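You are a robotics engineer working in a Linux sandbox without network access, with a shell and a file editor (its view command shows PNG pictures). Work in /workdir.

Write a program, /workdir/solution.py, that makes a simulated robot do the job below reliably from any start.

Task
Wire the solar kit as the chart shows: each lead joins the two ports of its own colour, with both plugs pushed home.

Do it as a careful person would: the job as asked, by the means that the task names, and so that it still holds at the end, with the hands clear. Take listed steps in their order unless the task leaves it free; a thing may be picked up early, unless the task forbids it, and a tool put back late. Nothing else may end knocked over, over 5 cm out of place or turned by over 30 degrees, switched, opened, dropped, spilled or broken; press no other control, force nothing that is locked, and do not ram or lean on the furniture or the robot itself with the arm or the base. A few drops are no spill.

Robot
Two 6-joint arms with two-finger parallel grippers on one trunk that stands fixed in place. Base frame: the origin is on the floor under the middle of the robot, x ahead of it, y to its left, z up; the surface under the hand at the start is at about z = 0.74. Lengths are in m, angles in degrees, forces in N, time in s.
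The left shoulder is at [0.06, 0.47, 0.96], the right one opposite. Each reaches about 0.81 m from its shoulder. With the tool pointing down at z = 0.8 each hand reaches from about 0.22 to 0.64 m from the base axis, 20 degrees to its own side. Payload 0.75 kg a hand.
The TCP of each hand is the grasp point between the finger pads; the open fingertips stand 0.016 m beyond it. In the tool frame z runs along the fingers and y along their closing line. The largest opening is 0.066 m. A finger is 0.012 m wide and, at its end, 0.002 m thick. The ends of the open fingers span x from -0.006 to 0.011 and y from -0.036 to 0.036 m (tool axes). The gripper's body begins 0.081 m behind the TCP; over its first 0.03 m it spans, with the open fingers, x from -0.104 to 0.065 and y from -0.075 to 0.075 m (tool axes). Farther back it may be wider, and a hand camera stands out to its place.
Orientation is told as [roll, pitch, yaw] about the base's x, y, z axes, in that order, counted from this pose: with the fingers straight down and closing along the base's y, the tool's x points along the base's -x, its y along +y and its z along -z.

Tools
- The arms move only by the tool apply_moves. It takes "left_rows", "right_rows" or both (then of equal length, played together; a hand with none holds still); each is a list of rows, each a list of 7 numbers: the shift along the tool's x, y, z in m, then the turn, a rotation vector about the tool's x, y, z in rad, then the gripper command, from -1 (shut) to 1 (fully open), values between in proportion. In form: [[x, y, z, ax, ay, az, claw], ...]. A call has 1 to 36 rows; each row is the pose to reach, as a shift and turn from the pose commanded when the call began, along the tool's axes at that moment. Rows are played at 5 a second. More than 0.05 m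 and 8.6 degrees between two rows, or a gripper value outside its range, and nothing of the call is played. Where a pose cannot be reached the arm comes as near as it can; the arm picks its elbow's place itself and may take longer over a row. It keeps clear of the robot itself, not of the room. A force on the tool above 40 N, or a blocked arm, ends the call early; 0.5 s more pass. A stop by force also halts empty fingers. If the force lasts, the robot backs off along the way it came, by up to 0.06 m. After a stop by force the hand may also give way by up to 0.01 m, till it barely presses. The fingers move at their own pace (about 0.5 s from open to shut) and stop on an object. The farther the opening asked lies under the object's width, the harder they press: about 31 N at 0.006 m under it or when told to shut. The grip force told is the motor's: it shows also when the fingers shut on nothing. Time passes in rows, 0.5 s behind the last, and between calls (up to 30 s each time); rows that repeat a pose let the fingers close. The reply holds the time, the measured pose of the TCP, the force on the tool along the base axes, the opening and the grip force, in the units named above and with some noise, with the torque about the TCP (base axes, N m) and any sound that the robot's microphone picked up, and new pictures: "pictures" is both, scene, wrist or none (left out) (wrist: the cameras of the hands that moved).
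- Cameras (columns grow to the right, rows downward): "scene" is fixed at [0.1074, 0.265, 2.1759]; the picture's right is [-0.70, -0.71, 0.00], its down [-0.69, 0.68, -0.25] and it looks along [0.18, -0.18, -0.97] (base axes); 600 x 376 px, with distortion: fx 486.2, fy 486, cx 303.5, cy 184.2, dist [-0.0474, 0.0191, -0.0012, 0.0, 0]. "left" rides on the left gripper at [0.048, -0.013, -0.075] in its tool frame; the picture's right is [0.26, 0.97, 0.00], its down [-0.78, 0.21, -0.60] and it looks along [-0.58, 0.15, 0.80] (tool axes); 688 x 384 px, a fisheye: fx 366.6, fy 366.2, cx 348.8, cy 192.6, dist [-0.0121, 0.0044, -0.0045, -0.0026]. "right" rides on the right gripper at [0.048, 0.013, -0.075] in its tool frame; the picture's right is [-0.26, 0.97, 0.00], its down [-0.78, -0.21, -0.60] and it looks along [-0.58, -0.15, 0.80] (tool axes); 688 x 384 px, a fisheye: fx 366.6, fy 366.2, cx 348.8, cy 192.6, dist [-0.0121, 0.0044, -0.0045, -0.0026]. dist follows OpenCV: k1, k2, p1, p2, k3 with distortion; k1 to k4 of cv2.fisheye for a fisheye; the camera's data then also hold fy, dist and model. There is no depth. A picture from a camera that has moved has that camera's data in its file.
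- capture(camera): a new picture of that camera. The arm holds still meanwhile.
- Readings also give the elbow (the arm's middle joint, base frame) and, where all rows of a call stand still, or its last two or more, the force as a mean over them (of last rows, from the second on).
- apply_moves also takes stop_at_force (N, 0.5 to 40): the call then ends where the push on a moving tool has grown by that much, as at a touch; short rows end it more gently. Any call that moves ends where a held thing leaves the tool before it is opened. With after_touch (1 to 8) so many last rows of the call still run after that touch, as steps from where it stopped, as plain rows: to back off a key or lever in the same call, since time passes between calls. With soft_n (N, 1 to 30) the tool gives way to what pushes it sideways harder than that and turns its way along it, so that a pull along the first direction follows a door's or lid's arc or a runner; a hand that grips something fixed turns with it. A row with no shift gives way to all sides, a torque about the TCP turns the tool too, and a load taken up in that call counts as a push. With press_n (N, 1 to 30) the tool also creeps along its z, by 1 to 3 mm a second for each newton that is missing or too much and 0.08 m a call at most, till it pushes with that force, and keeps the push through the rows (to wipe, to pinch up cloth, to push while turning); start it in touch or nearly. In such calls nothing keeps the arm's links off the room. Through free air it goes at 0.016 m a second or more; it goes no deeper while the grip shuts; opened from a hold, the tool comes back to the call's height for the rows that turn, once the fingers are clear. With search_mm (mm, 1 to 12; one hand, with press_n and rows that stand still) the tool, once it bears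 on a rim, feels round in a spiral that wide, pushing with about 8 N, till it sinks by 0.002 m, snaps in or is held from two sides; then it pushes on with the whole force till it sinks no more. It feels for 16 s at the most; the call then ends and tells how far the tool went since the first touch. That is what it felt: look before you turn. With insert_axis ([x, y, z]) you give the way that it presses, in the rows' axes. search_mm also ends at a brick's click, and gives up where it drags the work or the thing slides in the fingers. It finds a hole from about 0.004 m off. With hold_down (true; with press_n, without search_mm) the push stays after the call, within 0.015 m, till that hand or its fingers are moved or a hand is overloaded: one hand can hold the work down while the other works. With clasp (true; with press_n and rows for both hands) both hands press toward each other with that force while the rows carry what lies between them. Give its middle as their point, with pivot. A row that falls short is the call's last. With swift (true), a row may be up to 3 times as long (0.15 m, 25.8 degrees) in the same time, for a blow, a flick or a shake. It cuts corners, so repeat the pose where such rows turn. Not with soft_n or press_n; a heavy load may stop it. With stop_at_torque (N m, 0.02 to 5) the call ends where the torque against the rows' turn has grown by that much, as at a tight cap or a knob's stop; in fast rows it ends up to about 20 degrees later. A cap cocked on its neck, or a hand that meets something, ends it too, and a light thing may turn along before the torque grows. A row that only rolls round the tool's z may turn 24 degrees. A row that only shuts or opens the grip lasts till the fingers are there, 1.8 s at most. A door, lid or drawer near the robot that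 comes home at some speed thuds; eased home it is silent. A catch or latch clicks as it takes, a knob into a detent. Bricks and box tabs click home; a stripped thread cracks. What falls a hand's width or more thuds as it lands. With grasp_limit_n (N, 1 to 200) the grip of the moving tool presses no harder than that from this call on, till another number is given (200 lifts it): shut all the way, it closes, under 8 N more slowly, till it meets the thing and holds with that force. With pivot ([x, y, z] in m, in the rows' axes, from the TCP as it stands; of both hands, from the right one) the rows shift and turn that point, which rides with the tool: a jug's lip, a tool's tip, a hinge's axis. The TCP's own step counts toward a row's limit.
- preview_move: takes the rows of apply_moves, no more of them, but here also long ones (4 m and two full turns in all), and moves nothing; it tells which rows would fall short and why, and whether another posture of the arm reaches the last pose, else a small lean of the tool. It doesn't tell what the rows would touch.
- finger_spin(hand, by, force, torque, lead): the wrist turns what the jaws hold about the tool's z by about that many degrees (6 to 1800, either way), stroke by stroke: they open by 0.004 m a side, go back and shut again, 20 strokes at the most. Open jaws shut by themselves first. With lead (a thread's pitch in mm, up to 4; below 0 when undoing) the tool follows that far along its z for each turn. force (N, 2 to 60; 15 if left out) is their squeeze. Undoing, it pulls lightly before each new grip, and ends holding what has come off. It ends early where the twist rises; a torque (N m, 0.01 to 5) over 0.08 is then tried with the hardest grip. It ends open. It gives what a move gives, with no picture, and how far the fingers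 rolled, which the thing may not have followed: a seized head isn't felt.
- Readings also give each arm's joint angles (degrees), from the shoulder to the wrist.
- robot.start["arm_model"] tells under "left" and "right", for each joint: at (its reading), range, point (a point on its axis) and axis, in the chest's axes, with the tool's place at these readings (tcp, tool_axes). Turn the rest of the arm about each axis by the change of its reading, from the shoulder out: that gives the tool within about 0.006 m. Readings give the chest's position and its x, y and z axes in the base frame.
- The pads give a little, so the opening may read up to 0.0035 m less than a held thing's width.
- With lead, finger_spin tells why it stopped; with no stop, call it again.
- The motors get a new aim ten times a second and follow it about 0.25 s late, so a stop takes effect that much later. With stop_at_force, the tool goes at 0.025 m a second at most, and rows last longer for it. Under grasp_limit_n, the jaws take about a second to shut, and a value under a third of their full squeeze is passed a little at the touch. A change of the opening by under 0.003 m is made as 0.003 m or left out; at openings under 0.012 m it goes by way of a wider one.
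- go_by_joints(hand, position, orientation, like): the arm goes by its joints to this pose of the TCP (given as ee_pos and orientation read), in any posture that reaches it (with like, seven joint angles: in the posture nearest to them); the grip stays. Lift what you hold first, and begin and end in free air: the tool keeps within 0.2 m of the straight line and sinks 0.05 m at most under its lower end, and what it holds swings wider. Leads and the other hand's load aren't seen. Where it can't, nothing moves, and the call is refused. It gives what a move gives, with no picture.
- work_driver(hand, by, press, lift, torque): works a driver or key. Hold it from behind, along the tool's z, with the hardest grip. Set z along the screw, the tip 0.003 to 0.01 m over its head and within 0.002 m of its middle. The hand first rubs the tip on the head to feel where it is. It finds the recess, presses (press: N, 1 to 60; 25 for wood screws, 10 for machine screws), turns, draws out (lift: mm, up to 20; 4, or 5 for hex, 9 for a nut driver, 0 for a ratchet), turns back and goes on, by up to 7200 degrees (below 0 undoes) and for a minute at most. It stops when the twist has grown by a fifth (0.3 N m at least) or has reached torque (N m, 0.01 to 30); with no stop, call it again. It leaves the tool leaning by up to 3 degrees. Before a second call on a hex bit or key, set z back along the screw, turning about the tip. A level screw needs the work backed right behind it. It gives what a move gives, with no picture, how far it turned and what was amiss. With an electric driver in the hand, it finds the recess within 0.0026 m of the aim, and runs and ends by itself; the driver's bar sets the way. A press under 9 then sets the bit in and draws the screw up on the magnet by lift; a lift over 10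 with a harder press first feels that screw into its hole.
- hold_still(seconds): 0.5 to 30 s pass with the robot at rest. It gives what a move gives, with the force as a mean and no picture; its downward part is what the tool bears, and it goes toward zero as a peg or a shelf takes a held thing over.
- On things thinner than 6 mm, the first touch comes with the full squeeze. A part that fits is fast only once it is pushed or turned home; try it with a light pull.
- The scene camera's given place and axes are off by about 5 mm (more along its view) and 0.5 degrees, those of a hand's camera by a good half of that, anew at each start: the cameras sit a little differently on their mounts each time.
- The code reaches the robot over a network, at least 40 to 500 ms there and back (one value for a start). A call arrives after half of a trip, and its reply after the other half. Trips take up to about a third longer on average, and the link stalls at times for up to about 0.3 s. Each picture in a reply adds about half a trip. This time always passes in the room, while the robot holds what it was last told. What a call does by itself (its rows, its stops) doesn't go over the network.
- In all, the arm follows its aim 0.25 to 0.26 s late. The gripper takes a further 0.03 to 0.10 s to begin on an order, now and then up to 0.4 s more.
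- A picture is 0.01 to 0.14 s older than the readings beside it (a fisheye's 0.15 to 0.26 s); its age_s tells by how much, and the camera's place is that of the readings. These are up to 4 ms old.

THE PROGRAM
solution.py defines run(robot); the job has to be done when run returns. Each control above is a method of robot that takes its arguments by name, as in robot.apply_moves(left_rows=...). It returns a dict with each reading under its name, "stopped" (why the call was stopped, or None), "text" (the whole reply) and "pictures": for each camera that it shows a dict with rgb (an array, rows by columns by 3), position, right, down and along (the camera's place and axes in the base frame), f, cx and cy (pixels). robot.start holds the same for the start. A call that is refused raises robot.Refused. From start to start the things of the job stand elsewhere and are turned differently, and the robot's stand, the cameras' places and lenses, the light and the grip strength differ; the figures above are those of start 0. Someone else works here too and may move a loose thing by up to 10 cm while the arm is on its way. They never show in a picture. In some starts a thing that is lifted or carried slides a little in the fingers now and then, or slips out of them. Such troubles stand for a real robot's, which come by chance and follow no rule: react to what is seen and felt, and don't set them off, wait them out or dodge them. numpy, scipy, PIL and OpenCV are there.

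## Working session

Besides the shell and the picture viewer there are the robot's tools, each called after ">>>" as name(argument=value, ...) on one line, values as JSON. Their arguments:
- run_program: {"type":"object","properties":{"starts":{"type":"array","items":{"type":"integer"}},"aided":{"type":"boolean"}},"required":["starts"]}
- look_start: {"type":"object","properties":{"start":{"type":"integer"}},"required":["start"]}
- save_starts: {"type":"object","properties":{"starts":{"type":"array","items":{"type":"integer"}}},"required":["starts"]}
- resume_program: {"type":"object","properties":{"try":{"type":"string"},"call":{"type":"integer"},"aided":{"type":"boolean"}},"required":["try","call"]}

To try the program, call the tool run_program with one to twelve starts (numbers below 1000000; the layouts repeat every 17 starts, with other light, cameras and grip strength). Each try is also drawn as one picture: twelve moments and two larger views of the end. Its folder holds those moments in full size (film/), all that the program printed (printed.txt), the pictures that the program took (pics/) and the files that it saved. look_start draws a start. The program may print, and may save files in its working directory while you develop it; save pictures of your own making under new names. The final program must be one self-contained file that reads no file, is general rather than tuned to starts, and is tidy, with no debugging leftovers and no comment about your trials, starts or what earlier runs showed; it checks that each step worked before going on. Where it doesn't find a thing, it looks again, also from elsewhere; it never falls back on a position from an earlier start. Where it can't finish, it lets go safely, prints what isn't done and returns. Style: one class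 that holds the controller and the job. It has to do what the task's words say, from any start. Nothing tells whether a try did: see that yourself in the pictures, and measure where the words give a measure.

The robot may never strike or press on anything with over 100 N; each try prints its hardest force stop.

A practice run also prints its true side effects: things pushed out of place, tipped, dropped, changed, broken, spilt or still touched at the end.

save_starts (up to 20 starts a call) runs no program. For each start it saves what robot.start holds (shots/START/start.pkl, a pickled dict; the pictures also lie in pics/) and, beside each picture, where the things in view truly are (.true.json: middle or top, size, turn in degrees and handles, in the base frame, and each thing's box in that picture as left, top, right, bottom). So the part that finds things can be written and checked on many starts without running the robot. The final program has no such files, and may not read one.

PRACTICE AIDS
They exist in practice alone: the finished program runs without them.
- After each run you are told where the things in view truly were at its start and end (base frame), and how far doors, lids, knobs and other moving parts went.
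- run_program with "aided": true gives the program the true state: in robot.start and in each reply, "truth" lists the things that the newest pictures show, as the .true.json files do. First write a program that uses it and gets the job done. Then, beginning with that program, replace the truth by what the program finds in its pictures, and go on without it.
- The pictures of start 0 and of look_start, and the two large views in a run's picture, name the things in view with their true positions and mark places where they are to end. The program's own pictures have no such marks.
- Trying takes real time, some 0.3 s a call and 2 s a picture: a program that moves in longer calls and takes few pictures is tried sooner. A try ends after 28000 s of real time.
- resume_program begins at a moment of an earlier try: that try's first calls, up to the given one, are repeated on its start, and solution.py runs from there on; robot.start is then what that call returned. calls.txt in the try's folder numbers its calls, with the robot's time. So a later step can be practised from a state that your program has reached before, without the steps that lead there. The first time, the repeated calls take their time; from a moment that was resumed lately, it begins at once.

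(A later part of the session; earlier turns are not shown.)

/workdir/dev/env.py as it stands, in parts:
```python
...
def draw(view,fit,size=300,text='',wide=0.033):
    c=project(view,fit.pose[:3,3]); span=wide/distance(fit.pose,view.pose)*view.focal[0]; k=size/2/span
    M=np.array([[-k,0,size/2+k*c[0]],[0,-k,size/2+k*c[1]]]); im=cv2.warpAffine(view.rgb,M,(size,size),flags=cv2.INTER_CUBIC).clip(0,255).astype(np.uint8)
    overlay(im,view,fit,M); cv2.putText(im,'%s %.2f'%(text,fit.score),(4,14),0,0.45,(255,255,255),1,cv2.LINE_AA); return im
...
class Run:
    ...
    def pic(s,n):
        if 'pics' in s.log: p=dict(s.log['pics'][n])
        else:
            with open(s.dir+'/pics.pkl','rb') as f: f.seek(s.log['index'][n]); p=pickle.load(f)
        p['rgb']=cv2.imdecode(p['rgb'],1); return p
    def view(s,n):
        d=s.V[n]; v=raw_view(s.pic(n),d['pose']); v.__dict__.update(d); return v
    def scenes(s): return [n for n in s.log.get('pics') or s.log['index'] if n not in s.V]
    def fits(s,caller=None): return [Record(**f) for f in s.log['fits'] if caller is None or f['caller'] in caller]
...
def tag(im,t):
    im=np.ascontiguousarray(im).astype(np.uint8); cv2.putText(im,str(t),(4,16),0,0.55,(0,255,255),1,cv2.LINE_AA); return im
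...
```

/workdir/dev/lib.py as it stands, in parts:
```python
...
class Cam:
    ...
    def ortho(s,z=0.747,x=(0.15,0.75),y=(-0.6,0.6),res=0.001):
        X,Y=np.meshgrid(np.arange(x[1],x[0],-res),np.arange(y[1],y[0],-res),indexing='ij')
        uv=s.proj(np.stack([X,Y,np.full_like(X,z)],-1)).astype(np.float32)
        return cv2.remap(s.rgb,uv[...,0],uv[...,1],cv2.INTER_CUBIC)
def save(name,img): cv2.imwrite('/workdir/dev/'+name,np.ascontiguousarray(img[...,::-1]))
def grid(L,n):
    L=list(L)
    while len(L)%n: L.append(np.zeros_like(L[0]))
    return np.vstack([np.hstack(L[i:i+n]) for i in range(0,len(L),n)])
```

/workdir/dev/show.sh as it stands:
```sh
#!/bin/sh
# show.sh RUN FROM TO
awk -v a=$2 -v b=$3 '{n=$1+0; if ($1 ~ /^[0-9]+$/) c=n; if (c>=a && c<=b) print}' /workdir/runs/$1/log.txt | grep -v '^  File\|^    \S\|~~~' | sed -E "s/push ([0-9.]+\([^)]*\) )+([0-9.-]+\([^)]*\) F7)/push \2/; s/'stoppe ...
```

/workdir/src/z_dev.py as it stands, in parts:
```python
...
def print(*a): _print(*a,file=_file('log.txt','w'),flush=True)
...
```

View /workdir/dev/o.png

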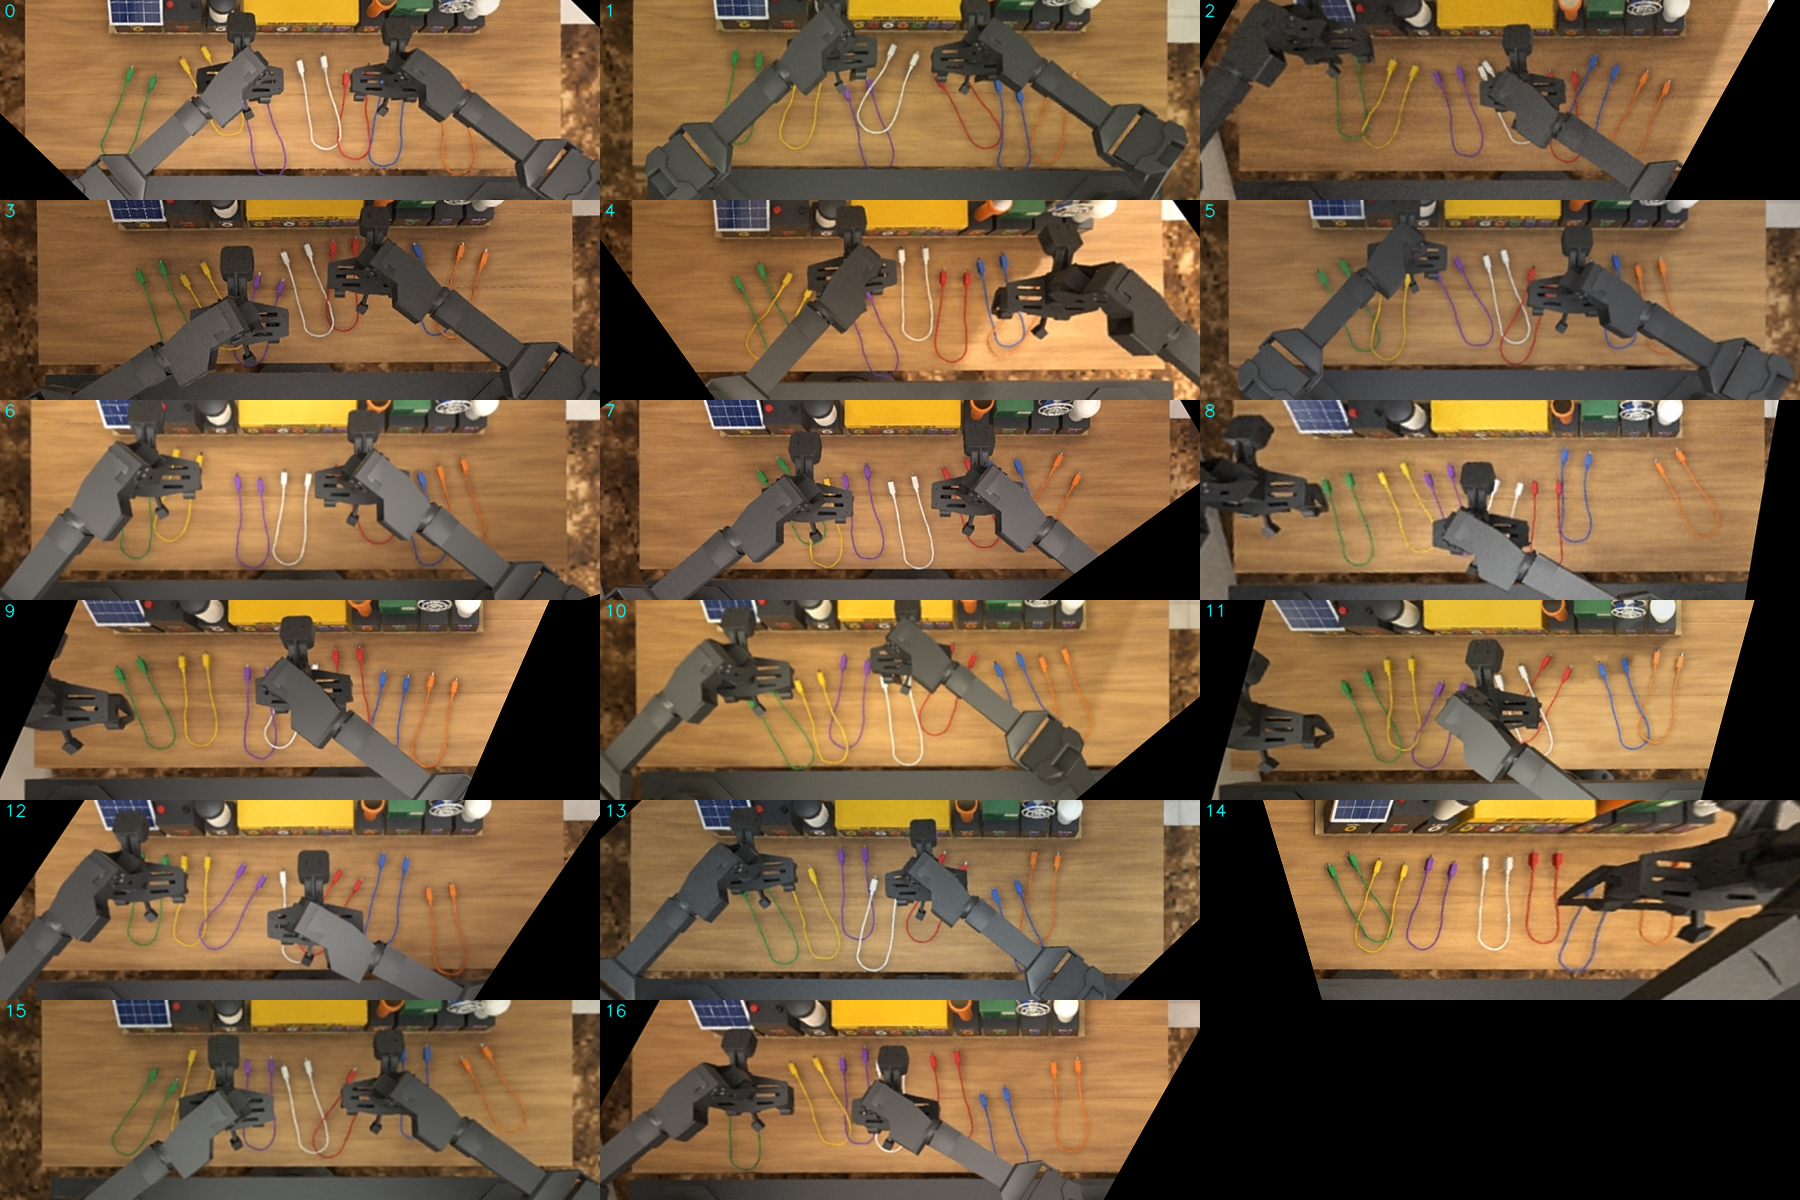

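```bash
cd /workdir && dev/show.sh 014_start6 277 360 | cut -c1-220; cat > dev/t.py <<'E'
exec(open('/workdir/dev/env.py').read())
R=Run('014_start6'); L=[]
for f in R.fits(['pick']):
    if 280<f.n<430: L.append(draw(R.view(f.n),f,300,'%d'%f.n,0.06))
S=R.scenes()
for a in (278,294,309,328): 
    n=min(S,key=lambda s:abs(s-a)); L.append(tag(Cam(R.pic(n)).ortho(x=(0.17,0.62),y=(-0.225,0.225),res=0.0015),n)[:300,:300])
save('o.png',grid(L,5))
E
python dev/t.py
```

```text
277 421 == ADVANCE red 0
279 425 scan r [ 471. -148.] red(488,-152,14)1.00/0.00 red(480,-90,11)1.00/0.17
281 429 scan r [390. 50.] pur(403,93,8)0.96/0.02 pur(411,149,9)0.84/0.24
281 429 PICK right red(480,-90,11)1.00/0.17 lean 44 askew [0. 0. 0.] at -4 worth 10.0
283 fit pick red 0.67 [ 2.4 -0.3 -0.7] [-0.8 -0.4 -0.1] true[5. 2. 1.] yaw+0 tilt90
287 440 set_fingers r P[478. -87. 763.] miss[ 0.8 -4.3 -4.4] F[-9. -7. 10.] op 13.0 
287 440 LAY right [380. 20.] 0
289 fit measure_hold red 0.91 [ 7.5 -1. 0.4] [-0.8 -3. -1.7] true[6. 2. 0.] yaw+1 tilt93
292 448 set_fingers r P[370. 23. 767.] miss[-0.4 -2.8 -2.1] F[ 0. 2. -1.] op 24.9 
294 450 == ADVANCE red 0
296 453 scan r [380. 20.] red(395,44,50)0.86/0.26 pur(403,92,7)1.00/0.02
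298 456 scan r [ 488. -152.] red(511,-147,49)1.00/0.00
298 456 PICK left red(395,44,50)0.86/0.26 lean 40 askew [ 0. 0. -9.] at -4 worth 14.7
301 fit pick red 0.98 [2.3 1.7 0.8] [-46.5 1.2 -0.9] true[ 5. -1. 2.] yaw+0 tilt90
305 470 set_fingers l P[393. 44. 760.] miss[-0.8 0.1 -0.3] F[-0. 0. 2.] op 18.3 
the red plug is not squarely in the fingers
307 474 set_fingers l P[341. 47. 768.] miss[-1.1 -3. -1.4] F[-2. 8. 4.] op 25.3 
309 475 == ADVANCE red 1
311 479 scan l [344. 50.] red(349,55,63)0.95/0.01 pur(403,92,6)1.00/0.00 pur(412,149,7)0.91/0.14
314 485 scan r [ 511. -147.] red(510,-147,49)1.00/0.00
314 485 PICK left red(349,55,63)0.95/0.01 lean 40 askew [ 0. 0. -9.] at -4 worth 13.1
317 fit pick red 0.98 [2.5 1.3 2.2] [-52.5 -5.2 -1.6] true[ 4. -3. 1.] yaw-7 tilt95
321 499 set_fingers l P[345. 54. 762.] miss[ 1.2 0.1 -0.5] F[ 2. -6. 0.] op 17.4 
the red plug is not squarely in the fingers
323 503 set_fingers l P[323. 52. 781.] miss[ -3.1 2.3 -13.7] F[-5. 16. 3.] op 25.3 
325 504 == ADVANCE red 2
327 508 scan l [326. 55.] red(328,54,80)0.98/0.00 pur(403,92,6)1.00/0.00 pur(412,149,7)0.91/0.09
330 515 scan r [ 510. -147.] red(510,-146,46)1.00/0.00
333 522 scan l [390. 185.] ora(364,-90,29)0.56/0.45 pur(411,149,6)0.75/0.23
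333 522 PICK left red(328,54,80)0.98/0.00 lean 26 askew [0. 0. 0.] at -4 worth 6.2
335 fit pick red 1.00 [0.2 1.5 2.6] [-51.3 1.2 0.1] true[6. 0. 0.] yaw+0 tilt90
339 532 set_fingers l P[327. 50. 763.] miss[-0.4 0.5 -1.7] F[ 9. -16. 0.] op 18.0 
the red plug is not squarely in the fingers
341 536 set_fingers l P[304. 47. 781.] miss[ -4.1 3.5 -14.1] F[-0. 2. 3.] op 25.1 
343 538 == ADVANCE red 3
345 542 scan l [305. 51.] red(319,52,85)1.00/0.00 pur(403,92,5)0.98/0.00 pur(412,149,8)0.91/0.12
348 549 scan r [ 510. -146.] red(509,-145,45)1.00/0.00
351 556 scan l [390. 185.] pur(412,149,6)0.72/0.25
351 556 PICK left red(319,52,85)1.00/0.00 lean 13 askew [0. 0. 0.] at -4 worth 5.4
353 fit pick red 1.00 [1.5 1.9 0.6] [-50.6 0.5 -0.5] true[ 7. -1. 2.] yaw+1 tilt90
357 566 set_fingers l P[317. 50. 759.] miss[ 0.1 -0.4 0.7] F[-2. 1. 5.] op 18.0 
the red plug is not squarely in the fingers
359 570 set_fingers l P[302. 52. 765.] miss[-2.2 -1.7 1.8] F[-2. 1. 2.] op 25.1 
```

View /workdir/dev/o.png

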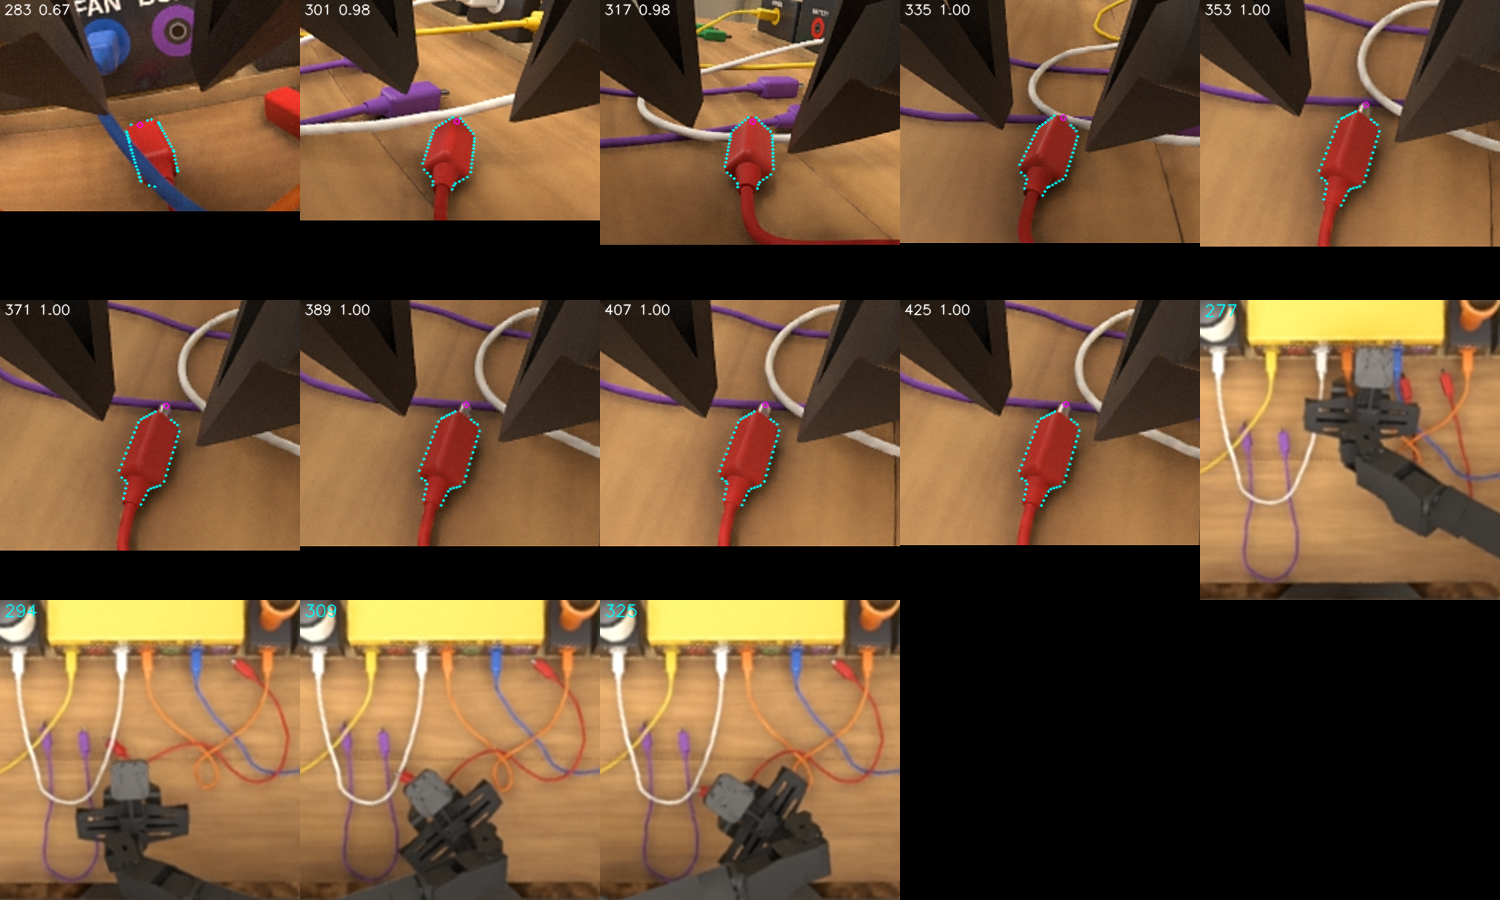

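```bash
cd /workdir && ls runs/014_start0/film; python -c "
import cv2
im=cv2.imread('runs/014_start0/film.png'); print(im.shape); h=im.shape[0]; cv2.imwrite('dev/o.png',im[int(h*0.55):])"
```

```text
00_0s.png
01_77s.png
02_129s.png
03_247s.png
04_366s.png
05_513s.png
06_600s.png
07_737s.png
08_869s.png
09_1095s.png
10_1194s.png
11_1301s.png
(1000, 1280, 3)
```

View /workdir/dev/o.png

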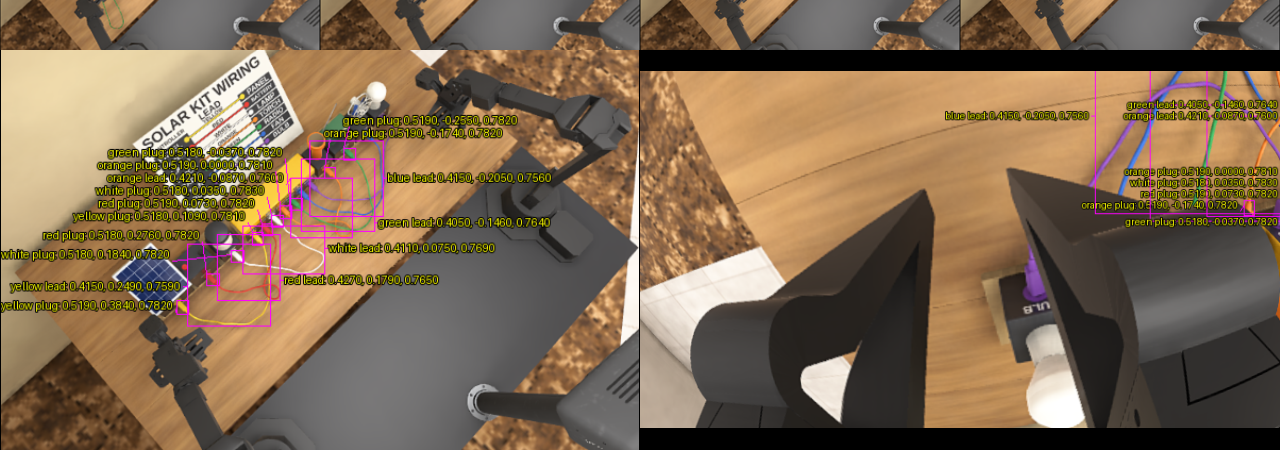

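```bash
cd /workdir && wc -l src/*.py && cat src/a_head.py
```

```text
  323 src/a_head.py
  213 src/a_plug.py
  225 src/b_robot.py
  520 src/b_zjob.py
  126 src/z_dev.py
 1407 total
"""Wire the solar kit: each lead joins the two ports of its own colour.

The hand cameras and the joints are calibrated on the ports' rings. Each plug is then found
on the table, gripped by its sides, measured in the fingers, pushed home and looked at again.
"""
from itertools import product
from types import SimpleNamespace as Record

import cv2
import numpy as np
from scipy import ndimage
from scipy.optimize import least_squares
from scipy.spatial.transform import Rotation

HANDS = ("left", "right")
SIDE = {"left": 1, "right": -1}
JOINTS = [0, 1, 3, 4, 5, 6]
FINGERS_DOWN = np.diag([-1.0, 1.0, -1.0, 1.0])
FULL_OPENING = 0.066
MOST_LAG = np.array([0.02, 0.02, 0.02, 0.05, 0.05, 0.05])
JOINT_STIFFNESS = np.array([70.0, 130.0, 180.0, 55.0, 150.0, 30.0])
MOST_WAIST_TORQUE = 8.0

# The kit's parts (m). A plug's frame lies in the middle of its body, with x toward the pin.
TABLE = 0.74
PORT_HEIGHT = 0.042
RING_RADIUS = 0.0127
BODY = np.array([0.015, 0.007, 0.007])
ROUNDING = 0.0025
PIN_LENGTH, PIN_RADIUS = 0.010, 0.0024
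SLEEVE_LENGTH, SLEEVE_RADII = 0.010, (0.0045, 0.0032)
PIN_TIP = np.array([BODY[0] + PIN_LENGTH, 0, 0])
LEAD_REACH = 0.40
LYING = TABLE + BODY[2]
TABLE_BACK, TABLE_HALF_WIDTH = 0.2, 0.58
WOOD = (167, 121, 75)
COLOURS = {
    "yellow": (200, 156, 28), "red": (175, 48, 38), "white": (205, 196, 182),
    "orange": (195, 97, 32), "green": (52, 122, 59), "blue": (58, 88, 150),
    "purple": (108, 56, 130),
}
LABEL = {colour: index for index, colour in enumerate(COLOURS)}
LEAST_TINT = {"yellow": 6, "red": 11, "white": 6, "orange": 3, "green": 11, "blue": 12, "purple": 7}
CONTROLLER_HALF_WIDTH = 0.14
STAND_FRONT = 0.19
OBSTACLE_TOPS = (0.945, 0.915, 0.845, 0.85)
GRIPPER_CORNERS = np.array([
    (x, side * y, z, 1) for side in (-1, 1) for z in (-0.081, -0.135)
    for x, y in ((-0.104, 0.025), (-0.03, 0.075), (0.03, 0.075), (0.065, 0.04))])

# Camera stations for the left hand, mirrored for the right: x, y, z, lean, yaw and roll.
STATIONS = [(0.36, 0.33, 0.92, 22, 0, 0), (0.42, 0.40, 0.87, 20, -20, 12),
            (0.43, 0.30, 0.84, 30, 25, -15), (0.42, 0.24, 0.88, 36, -5, 20),
            (0.44, 0.16, 0.85, 38, 20, -10), (0.42, 0.10, 0.84, 18, -20, 0),
            (0.45, 0.05, 0.86, 38, 0, 15)]
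TRAVEL_HEIGHT = 0.87
TOW_LIMIT = 0.53
GRIP_POINT = (-0.004, 0, 0.012)
LEANS = (47, 44, 40, 35, 30, 26)
NARROW_OPENING = 0.025
FINGERTIP = (-0.002, 0, 0.016)
# Strokes toward a port: how far short of home each ends, and the share of its miss that is learnt.
APPROACH = ((0.046, 1), (0.027, 0.7), (0.020, 0.5), (0.0155, 0.5), (0.012, 0.5), (0.0095, 0.5))
PIN_DEPTH = 0.007
PUSH_FORCES = (7, 12, 16, 20, 23, 26, 29)
PULL_FORCES = (12, 20, 27, 33, 39, 45)

# How far a plug may be from where it is expected, along and about its own axes.
DOUBT_LYING = np.r_[0.005, 0.005, 0.0015, np.radians([2, 3, 10])]
DOUBT_PROPPED = np.r_[0.004, 0.004, 0.003, np.radians([12, 7, 10])]
DOUBT_HELD = np.r_[0.003, 0.0015, 0.003, np.radians([1.5, 6, 1.5])]
DOUBT_SEATED = np.r_[0.005, 0.0005, 0.0005, np.radians([4, 1, 1])]


class Trouble(Exception):
    """A step did not work."""


# ---------------------------------------------------------------- geometry

def frame(position=(0, 0, 0), turn=(0, 0, 0)):
    """Pose from a position and a rotation vector."""
    pose = np.eye(4)
    pose[:3, :3] = cv2.Rodrigues(np.array(turn, float))[0]
    pose[:3, 3] = position
    return pose


def turned(roll=0.0, pitch=0.0, yaw=0.0, at=(0, 0, 0)):
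    """Pose from angles in degrees about the fixed x, y and z axes."""
    return frame(at, Rotation.from_euler("xyz", [roll, pitch, yaw], degrees=True).as_rotvec())


def inverse(pose):
    back = np.eye(4)
    back[:3, :3] = pose[:3, :3].T
    back[:3, 3] = -pose[:3, :3].T @ pose[:3, 3]
    return back


def carried(pose, points):
    return np.asarray(points) @ pose[:3, :3].T + pose[:3, 3]


def gap(goal, pose):
    """Shift and rotation vector, in the base's axes, that take pose to goal."""
    turn = Rotation.from_matrix(goal[:3, :3] @ pose[:3, :3].T).as_rotvec()
    return np.r_[goal[:3, 3] - pose[:3, 3], turn]


def distance(first, second):
    return np.linalg.norm(first[:3, 3] - second[:3, 3])


def nudged(pose, step):
    """The pose after a shift, or a shift and a turn, in the base's axes."""
    moved = pose.copy()
    moved[:3, 3] += step[:3]
    if len(step) > 3:
        moved[:3, :3] = frame(turn=step[3:])[:3, :3] @ pose[:3, :3]
    return moved


def unit(vectors):
    return vectors / np.linalg.norm(vectors, axis=-1, keepdims=True)


def swivel(axis, angles):
    """Rotation matrices about one axis."""
    cross, angle = np.cross(np.eye(3), axis), np.asarray(angles)[..., None, None]
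    return np.eye(3) + np.sin(angle) * cross + (1 - np.cos(angle)) * (cross @ cross)


def angle_about(axis, first, second):
    return np.arctan2(np.cross(first, second) @ axis,
                      (first * second).sum(-1) - (first @ axis) * (second @ axis))


def shifted(pose, x=0.0, y=0.0, z=0.0):
    """The pose, or a stack of poses, after a shift along its own axes."""
    return pose @ frame((x, y, z))


def raised(pose, height):
    return frame((0, 0, height)) @ pose


def heading(pose):
    return np.degrees(np.arctan2(pose[1, 0], pose[0, 0]))


def lean_of(hold):
    return np.degrees(np.arctan2(hold[0, 2], -hold[2, 2]))


def hand_pose(position, lean, yaw=0.0, roll=0.0):
    """Tool pose with the fingers leaning forward from straight down by lean degrees."""
    return turned(roll, 0, yaw, position) @ turned(pitch=-lean) @ FINGERS_DOWN


# ---------------------------------------------------------------- arms

def read_arm(model, chest):
    tool = np.eye(4)
    tool[:3, :3] = Rotation.from_matrix(np.array(model["tool_axes"]).T).as_matrix()
    tool[:3, 3] = np.add(model["tcp"], chest)
    return Record(at=np.radians(model["at"])[JOINTS], range=np.radians(model["range"])[JOINTS],
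                  points=np.array(model["point"])[JOINTS] + chest,
                  axes=unit(np.array(model["axis"])[JOINTS]), tool=tool)


def links(arm, angles):
    """How each link has moved from the model's posture; angles may be a stack of postures."""
    change = np.asarray(angles) - arm.at
    moved, chain = np.eye(4), []
    for index, (axis, point) in enumerate(zip(arm.axes, arm.points)):
        joint = np.tile(np.eye(4), change.shape[:-1] + (1, 1))
        joint[..., :3, :3] = swivel(axis, change[..., index])
        joint[..., :3, 3] = point - joint[..., :3, :3] @ point
        moved = moved @ joint
        chain.append(moved)
    return chain


def tool_at(arm, angles):
    return links(arm, angles)[-1] @ arm.tool


def solve_joints(arm, goals):
    """Joint angles for a tool pose or a stack of them, elbow up; NaN where out of reach."""
    motion = goals @ inverse(arm.tool)
    shoulder, elbow, wrist = arm.points[[1, 2, 4]]
    upper, fore = np.linalg.norm([elbow - shoulder, wrist - elbow], axis=1)
    centre = (motion @ np.r_[wrist, 1])[..., :3] - shoulder
    angles = np.tile(arm.at, centre.shape[:-1] + (1,))

    def before(joint, vectors):
        return np.einsum("...ij,...i->...j", links(arm, angles)[joint - 1][..., :3, :3], vectors)

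    def bent(joint, vector):
        return swivel(arm.axes[joint], angles[..., joint] - arm.at[joint]) @ vector

    angles[..., 0] += angle_about(arm.axes[0], wrist - shoulder, centre)
    cosine = ((centre ** 2).sum(-1) - upper ** 2 - fore ** 2) / (2 * upper * fore)
    angles[..., 2] += np.arccos(np.where(np.abs(cosine) < 1, cosine, np.nan))
    angles[..., 2] -= angle_about(arm.axes[2], elbow - shoulder, wrist - elbow)
    angles[..., 1] += angle_about(arm.axes[1], elbow - shoulder + bent(2, wrist - elbow),
                                  before(1, centre))
    pointing = before(3, motion[..., :3, :3] @ arm.axes[5])
    angles[..., 4] = np.arccos(np.clip(pointing @ arm.axes[3], -1, 1))
    angles[..., 3] += angle_about(arm.axes[3], bent(4, arm.axes[5]), pointing)
    angles[..., 5] += angle_about(arm.axes[5], arm.axes[4],
                                  before(5, motion[..., :3, :3] @ arm.axes[4]))
    return (angles + np.pi) % (2 * np.pi) - np.pi


def levers(arm, angles, point):
    """How a point on the tool moves with each joint."""
    return np.array([np.cross(link[:3, :3] @ axis, point - carried(link, centre))
                     for link, axis, centre in zip(links(arm, angles), arm.axes, arm.points)])


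def joint_margin(arm, angles):
    """Degrees left to the nearest joint stop, stretched elbow or straight wrist."""
    lowest = np.maximum(arm.range[:, 0], np.radians([-180, -180, 25, -180, 5, -180]))
    margin = np.minimum(angles - lowest, arm.range[:, 1] - angles).min(-1)
    return np.nan_to_num(np.degrees(margin), nan=-180)


# ---------------------------------------------------------------- pictures

def project(view, points):
    """Pixels of base-frame points in a hand camera's fisheye picture."""
    local = (np.asarray(points) - view.pose[:3, 3]) @ view.pose[:3, :3]
    radius = np.hypot(local[..., 0], local[..., 1]) + 1e-12
    angle = np.minimum(np.arctan2(radius, local[..., 2]), 1.3)
    bent = angle * np.polyval(view.lens, angle ** 2)
    return local[..., :2] * (bent / radius)[..., None] * view.focal + view.middle


def rays(view, pixels):
    """Base-frame directions of a hand camera's pixels."""
    flat = (np.asarray(pixels, float) - view.middle) / view.focal
    bent = np.linalg.norm(flat, axis=-1, keepdims=True) + 1e-12
    angle = bent
    for _ in range(6):
        angle = bent / np.polyval(view.lens, angle ** 2)
    return np.concatenate([flat / bent * np.sin(angle), np.cos(angle)], -1) @ view.pose[:3, :3].T


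def in_picture(view, pixels):
    return ((pixels > 1) & (pixels < np.flip(view.rgb.shape[:2]) - 2)).all(-1)


def sample(image, pixels):
    """The image's values at these pixels; zero outside it."""
    grid = np.asarray(pixels, np.float32)
    flat = grid if grid.ndim == 3 else grid.reshape(1, -1, 2)
    values = cv2.remap(image, flat[..., 0], flat[..., 1], cv2.INTER_LINEAR)
    return values.reshape(grid.shape[:-1] + image.shape[2:])


def chroma(rgb):
    """Colour with the brightness taken out."""
    rgb = np.asarray(rgb, np.float32) + 4
    return rgb / rgb.sum(-1, keepdims=True)


def colour_name(rgb):
    """The lead colour nearest in hue, or white where there is little hue."""
    hue, saturation, _ = cv2.cvtColor(np.float32([[rgb, *COLOURS.values()]]), cv2.COLOR_RGB2HSV)[0].T
    if saturation[0] < 0.33 and not 190 < hue[0] < 330:
        return "white"
    apart = np.abs((hue[1:] - hue[0] + 180) % 360 - 180) + 360 * (saturation[1:] < 0.33)
    return list(COLOURS)[apart.argmin()]


def fit_circle(points):
    terms = np.c_[2 * points, np.ones(len(points))]
    *middle, rest = np.linalg.lstsq(terms, (points ** 2).sum(1), rcond=None)[0]
    radius = np.sqrt(rest + np.dot(middle, middle))
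    return np.array(middle), radius, np.abs(np.linalg.norm(points - middle, axis=1) - radius)


def find_rings(view, face):
    """Whole port rings in a picture. The ports lie in the yz plane of the pose face."""
    axes, eye = face[:3, :3], view.pose[:3, 3]
    light = cv2.GaussianBlur(view.rgb.max(2), (0, 0), 0.7)
    angles = np.linspace(0, 2 * np.pi, 48, endpoint=False)
    spokes = np.c_[np.cos(angles), np.sin(angles)]
    scale = np.linspace(0.72, 1.3, 40)

    def toward(flat):
        return np.concatenate([np.ones(flat.shape[:-1] + (1,)), flat], -1) @ axes.T

    rings = []
    for level in np.geomspace(45, 190, 10):
        outlines, tree = cv2.findContours((light > level).astype(np.uint8), cv2.RETR_CCOMP,
                                          cv2.CHAIN_APPROX_NONE)
        for outline, (_, _, hole, parent) in zip(outlines, tree[0] if outlines else []):
            if parent >= 0 or hole < 0 or not 40 < len(outline) < 500:
                continue
            ahead = rays(view, outline[:, 0]) @ axes
            if ahead[:, 0].min() < 0.45:
                continue
            middle, radius, error = fit_circle(ahead[:, 1:] / ahead[:, :1])
            if error.mean() > 0.06 * radius or any(
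                    np.linalg.norm(middle - ring.flat) < radius for ring in rings):
                continue
            for _ in range(2):
                flat = middle + radius * scale[None, :, None] * spokes[:, None]
                colours = sample(view.rgb, project(view, eye + toward(flat)))
                colour = np.median(colours[:, :4], (0, 1))
                profile = colours[..., colour.argmax()]
                half = (profile[:, :4].mean(1) + profile[:, -12:].min(1)) / 2
                edge = [np.interp(-h, np.maximum.accumulate(-p), scale)
                        for h, p in zip(half, profile)]
                middle, radius, error = fit_circle(middle + radius * np.c_[edge] * spokes)
            hub = sample(light, project(view, eye + toward(middle + 0.4 * radius * spokes)))
            if error.max() < 0.07 * radius and np.median(hub) < 0.75 * colour.max():
                rings.append(Record(flat=middle, rgb=colour, ray=unit(toward(middle)),
                                    place=eye + toward(middle) * RING_RADIUS / radius))
    return rings
```

```bash
cd /workdir && cat src/a_plug.py
```

```text
# ---------------------------------------------------------------- plugs in pictures

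def plug_distance(points):
    """How far points in a plug's frame lie outside its body, pin, sleeve and cord."""
    body = np.linalg.norm(np.maximum(np.abs(points) - BODY + ROUNDING, 0), axis=-1) - ROUNDING
    radius = np.interp(-points[..., 0] - BODY[0], [-0.001, 0, SLEEVE_LENGTH],
                       [PIN_RADIUS, *SLEEVE_RADII])
    stem = np.linalg.norm(points[..., 1:], axis=-1) - radius
    return np.minimum(body, np.maximum(stem, points[..., 0] - BODY[0] - PIN_LENGTH))


def plug_edges():
    """The rounded edges of body and sleeve, as middles, directions and radii."""
    edges = [(np.insert(signs, axis, share) * (BODY - ROUNDING), np.eye(3)[axis], ROUNDING)
             for axis, count in enumerate((10, 6, 6)) for signs in product((-1.0, 1.0), repeat=2)
             for share in np.linspace(-1, 1, count)]
    edges += [((-BODY[0] - share * SLEEVE_LENGTH, 0, 0), np.eye(3)[0],
               np.interp(share, (0, 1), SLEEVE_RADII)) for share in np.linspace(0.25, 0.9, 4)]
    return [np.array(column) for column in zip(*edges * 2)]


PLUG_EDGES = plug_edges()


def plug_outline(eye):
    """Points on a plug's outline and their normals, for an eye; all in the plug's frame."""
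    middles, along, radii = PLUG_EDGES
    normals = unit(np.cross(middles - eye, along))
    normals[len(normals) // 2:] *= -1
    points = middles + radii[:, None] * normals
    past = unit(points - eye)[:, None] * np.linspace(-0.05, 0.05, 41)[:, None]
    free = plug_distance(past + (points + 0.0007 * normals)[:, None]).min(1) > 0.0005
    return points[free], normals[free]


def likeness(rgb, colour):
    """High where pixels look like a lead of this colour."""
    apart = np.linalg.norm(chroma(rgb) - chroma(COLOURS[colour]), axis=-1)
    light = np.log(rgb.sum(-1) + 30)
    return (0.07 if colour == "white" else 0.02) * light - np.minimum(apart, 0.22)


def fit_plug(view, colour, guess, doubt, reach=0.004):
    """Fit a plug's outline to a picture, from a guess with this doubt in its own axes.

    The score is the share of the outline that lies on an edge of the plug's colour."""
    if colour not in view.likeness:
        view.likeness[colour] = likeness(view.smooth, colour)
    image, change = view.likeness[colour], np.zeros(6)
    for wide in reach * np.array([1, 0.7, 0.5, 0.35, 0.25, 0.25]):
        pose = guess @ frame(change[:3], change[3:])
        eye = carried(inverse(pose), view.pose[:3, 3])
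        points, normals = plug_outline(eye)
        pixel = np.linalg.norm(eye) / view.focal[0]
        steps = np.arange(-wide - 3 * pixel, wide + 3 * pixel, pixel / 3)
        pixels = project(view, carried(pose, points[:, None] + steps[:, None] * normals[:, None]))
        fall = -7.5 * ndimage.gaussian_filter1d(sample(image, pixels), 3, order=1, mode="nearest")
        best = (fall * np.exp(-0.5 * (steps / (1.2 * wide)) ** 2)).argmax(1)
        weight = np.clip(fall[np.arange(len(best)), best] / 0.03, 0, 1)
        sharp = np.linalg.norm(np.gradient(sample(view.smooth, pixels), axis=1), axis=-1)
        best = (sharp * np.exp(-0.5 * ((steps - steps[best, None]) / (2 * pixel)) ** 2)).argmax(1)
        weight *= in_picture(view, pixels).all(1)
        slopes = np.c_[normals, np.cross(points, normals)]
        step, noise = np.zeros(6), max(1.4 * pixel, 0.0003)
        for _ in range(8):
            error = steps[best] - slopes @ step
            trust = slopes.T * weight / (1 + (error / max(wide / 3, noise / 2)) ** 2) / noise ** 2
            step = np.linalg.solve(trust @ slopes + np.diag(doubt ** -2.0),
                                   trust @ steps[best] - change / doubt ** 2)
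        change += step
    agrees = weight * (np.abs(error) < max(1.5 * pixel, 0.0005))
    return Record(colour=colour, pose=guess @ frame(change[:3], change[3:]), score=float(agrees.mean()))


def best_fit(view, colour, likely, doubt, others, wider):
    """Fit from the likely pose and, if that fits poorly, from other guesses with a wider doubt."""
    best = fit_plug(view, colour, likely, doubt)
    if best.score < 0.8:
        other = max((fit_plug(view, colour, guess, wider) for guess in others),
                    key=lambda plug: plug.score)
        best = other if other.score > best.score + 0.08 else best
    return best


def propped(pose, eye):
    """Poses of a plug resting on cords that look much like this one from the eye."""
    toward = (eye - pose[:3, 3]) / (eye[2] - pose[2, 3])
    return [nudged(pose, toward * (LYING + height - pose[2, 3])) @ turned(roll, pitch)
            for height in (0.002, 0.009, 0.017)
            for roll, pitch in ((0, 0), (0, 12), (0, -12), (-28, 0), (28, 0))]


def tints(rgb):
    """Redness and blueness, in units of the table's own grain, and brightness."""
    red, green, blue = np.moveaxis(np.log(np.asarray(rgb, np.float32) + 4), -1, 0)
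    return np.stack([(red - green) / 0.03, (blue - green) / 0.06, red], -1)


def lead_pixels(rgb):
    """For each pixel the index of the lead colour that it shows; -1 for none, NaN for a finger.

    Light changes the colours, but hardly the way in which they differ from the table's."""
    coarse = rgb[4::8, 4::8]
    plain = (np.linalg.norm(chroma(coarse) - chroma(WOOD), axis=-1) < 0.08) & (coarse[..., 0] > 50)
    usual = np.median(tints(coarse[plain]), 0) if plain.sum() > 30 else tints(WOOD)
    table = ndimage.median_filter(np.where(plain[..., None], tints(coarse), usual), (11, 11, 1))
    apart = tints(rgb) - cv2.resize(table, rgb.shape[1::-1])
    tint, light, level = apart[..., :2], apart[..., 2], rgb.max(-1) / np.exp(usual[2])
    labels = (tint @ unit((tints(list(COLOURS.values())) - tints(WOOD))[:, :2]).T).argmax(-1)
    cold = np.isin(labels, (LABEL["white"], LABEL["blue"]))
    labels[cold] = np.where(light[cold] > -0.15, LABEL["white"], LABEL["blue"])
    least = np.array([LEAST_TINT[colour] for colour in COLOURS])[labels] - 10 * light.clip(-0.3, 0)
    labels[(np.linalg.norm(tint, axis=-1) < least) | (level < 0.25)] = -1
    # In glare, only the rim of an orange plug differs from the wood.
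    rimmed = cv2.morphologyEx(np.uint8(labels == LABEL["orange"]), cv2.MORPH_CLOSE,
                              cv2.getStructuringElement(cv2.MORPH_ELLIPSE, (29, 29)))
    labels[(rimmed > 0) & (labels < 0) & (light > 0.04)] = LABEL["orange"]
    hidden = ndimage.binary_opening((level < 0.42) & (labels < 0), np.ones((13, 13)))
    return np.where(hidden, np.nan, labels).astype(np.float32)


def labels_at(view, points):
    """The lead colours that a picture shows at these places; -1 for none, NaN outside it."""
    pixels = project(view, points)
    inside = in_picture(view, pixels)
    column, row = np.moveaxis(np.where(inside[..., None], pixels.round(), 0).astype(int), -1, 0)
    return np.where(inside, view.labels[row, column], np.nan)


def hidden_by(view, pose, points, beyond=0.002):
    """Whether the camera sees these points through a plug at this pose, or close by it."""
    eye, points = (carried(inverse(pose), place) for place in (view.pose[:3, 3], points))
    along = np.linalg.norm(eye) + np.arange(-0.03, 0.031, 0.003)[:, None]
    return plug_distance(eye + unit(points - eye)[..., None, :] * along).min(-1) < beyond


def crowding(view, plug):
    """Share of the room that the fingers need at a plug in which other things lie."""
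    beside, top = (carried(plug.pose, list(product(np.arange(-0.02, 0.015, 0.002), across, [z])))
                   for across, z in ((np.r_[-16:-8:2, 10:18:2] / 1000, -0.003),
                                     ((-0.003, 0, 0.003), BODY[2])))
    cords = labels_at(view, beside[~hidden_by(view, plug.pose, beside)]) >= 0
    over = labels_at(view, top[hidden_by(view, plug.pose, top, -0.001)])
    return cords.mean() + np.mean((over >= 0) & (over != LABEL[plug.colour]))


def is_solid(view, plug):
    """Whether a fitted outline is all in sight and filled with its colour, but for cords on it."""
    body = list(product(np.arange(-0.013, 0.013, 0.001), (-0.004, -0.002, 0, 0.002, 0.004), [0.005]))
    sleeve = [(x, 0, 0) for x in np.arange(-0.026, -0.014, 0.001)]
    shown = labels_at(view, carried(plug.pose, body + sleeve))
    return (np.mean(shown == LABEL[plug.colour]) > 0.55 and np.mean(shown < 0) < 0.15
            and np.mean(np.isnan(shown)) < 0.03)


def clutter(view, spots):
    """Share of the room for a plug at each of these poses that is taken, or out of sight."""
    near = np.array(list(product(np.arange(-0.04, 0.031, 0.002), np.arange(-0.024, 0.025, 0.002),
                                 [-0.004], [1])))
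    weight = np.exp(-plug_distance(near[:, :3]).clip(0) / 0.006)
    return ~(labels_at(view, np.einsum("nij,kj->nki", spots, near)[..., :3]) < 0) @ weight / weight.sum()


def find_plugs(view, kit_front, seated):
    """The plugs that lie on the table near the camera, leaving out the seated ones."""
    eye = view.pose[:3, 3]
    places = np.stack(np.meshgrid(np.arange(TABLE_BACK, kit_front - 0.008, 0.002),
                                  np.arange(-0.3, 0.3, 0.002) + eye[1], [LYING]), -1)[:, :, 0]
    labels = labels_at(view, places)
    near = np.linalg.norm(places - eye, axis=-1) < 1.45 * (eye[2] - TABLE)
    near &= np.abs(places[..., 1]) < TABLE_HALF_WIDTH
    within = [(x, y, 0.002, 1.0) for x in (-0.012, -0.004, 0.004, 0.012) for y in (-0.005, 0.005)]
    within += [(x, 0, -0.001, 0.9) for x in (-0.020, -0.025, -0.030, -0.036)]
    around = [(x, y, 0, -0.6) for x in (-0.026, -0.010, 0.010) for y in (-0.014, 0.014)]
    around += [(x, y, 0, -0.45) for x in (0.026, 0.034) for y in (-0.007, -0.003, 0, 0.003, 0.007)]
    probes, worth = np.split(np.array(within + around), [3], axis=1)
    yaws = np.arange(0, 360, 10)
    probes = np.array([carried(turned(yaw=yaw), probes) for yaw in yaws])
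    doubt = np.r_[0.005, 0.005, 0.001, np.radians([2, 2, 15])]
    plugs = []
    for colour, label in LABEL.items():
        middles = places[(ndimage.uniform_filter(1.0 * (labels == label), 7) > 0.55) & near]
        middles = middles[::1 + len(middles) // 800]
        for other in seated:
            if other.colour == colour:
                middles = middles[~hidden_by(view, other.pose, middles)]
        shown = labels_at(view, middles[:, None, None] + probes)
        match = np.where(np.isnan(shown), 0.3, shown == label) @ worth[:, 0]
        for _ in range(4):
            if not match.size or match.max() < 7:
                break
            place, turn = np.unravel_index(match.argmax(), match.shape)
            guess = turned(yaw=yaws[turn], at=middles[place])
            plug = best_fit(view, colour, guess, doubt, propped(guess, eye)[::5], DOUBT_PROPPED)
            match[np.linalg.norm(middles - middles[place], axis=1) < 0.008] = 0
            if plug.score > 0.55 and is_solid(view, plug) and all(
                    plug_distance(carried(inverse(other.pose), plug.pose[:3, 3])) > 0.004
                    for other in plugs if other.colour == colour):
                plug.crowding, plug.eye = crowding(view, plug), eye
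                plugs.append(plug)
                match[plug_distance(carried(inverse(plug.pose), middles)) < 0.005] = 0
    return plugs


def next_aim(misses):
    """Where a hole most likely is, across a port, given where the pin did not go in."""
    places = np.stack(np.meshgrid(*[np.arange(-0.004, 0.0041, 0.00025)] * 2), -1)
    chance = np.exp(-0.5 * (places ** 2).sum(-1) / 0.0012 ** 2)
    for miss in misses:
        chance *= 1 - 0.85 * np.exp(-(((places - miss) ** 2).sum(-1) / 0.0018 ** 2) ** 2)
    return places.reshape(-1, 2)[ndimage.gaussian_filter(chance, 4).argmax()]
```

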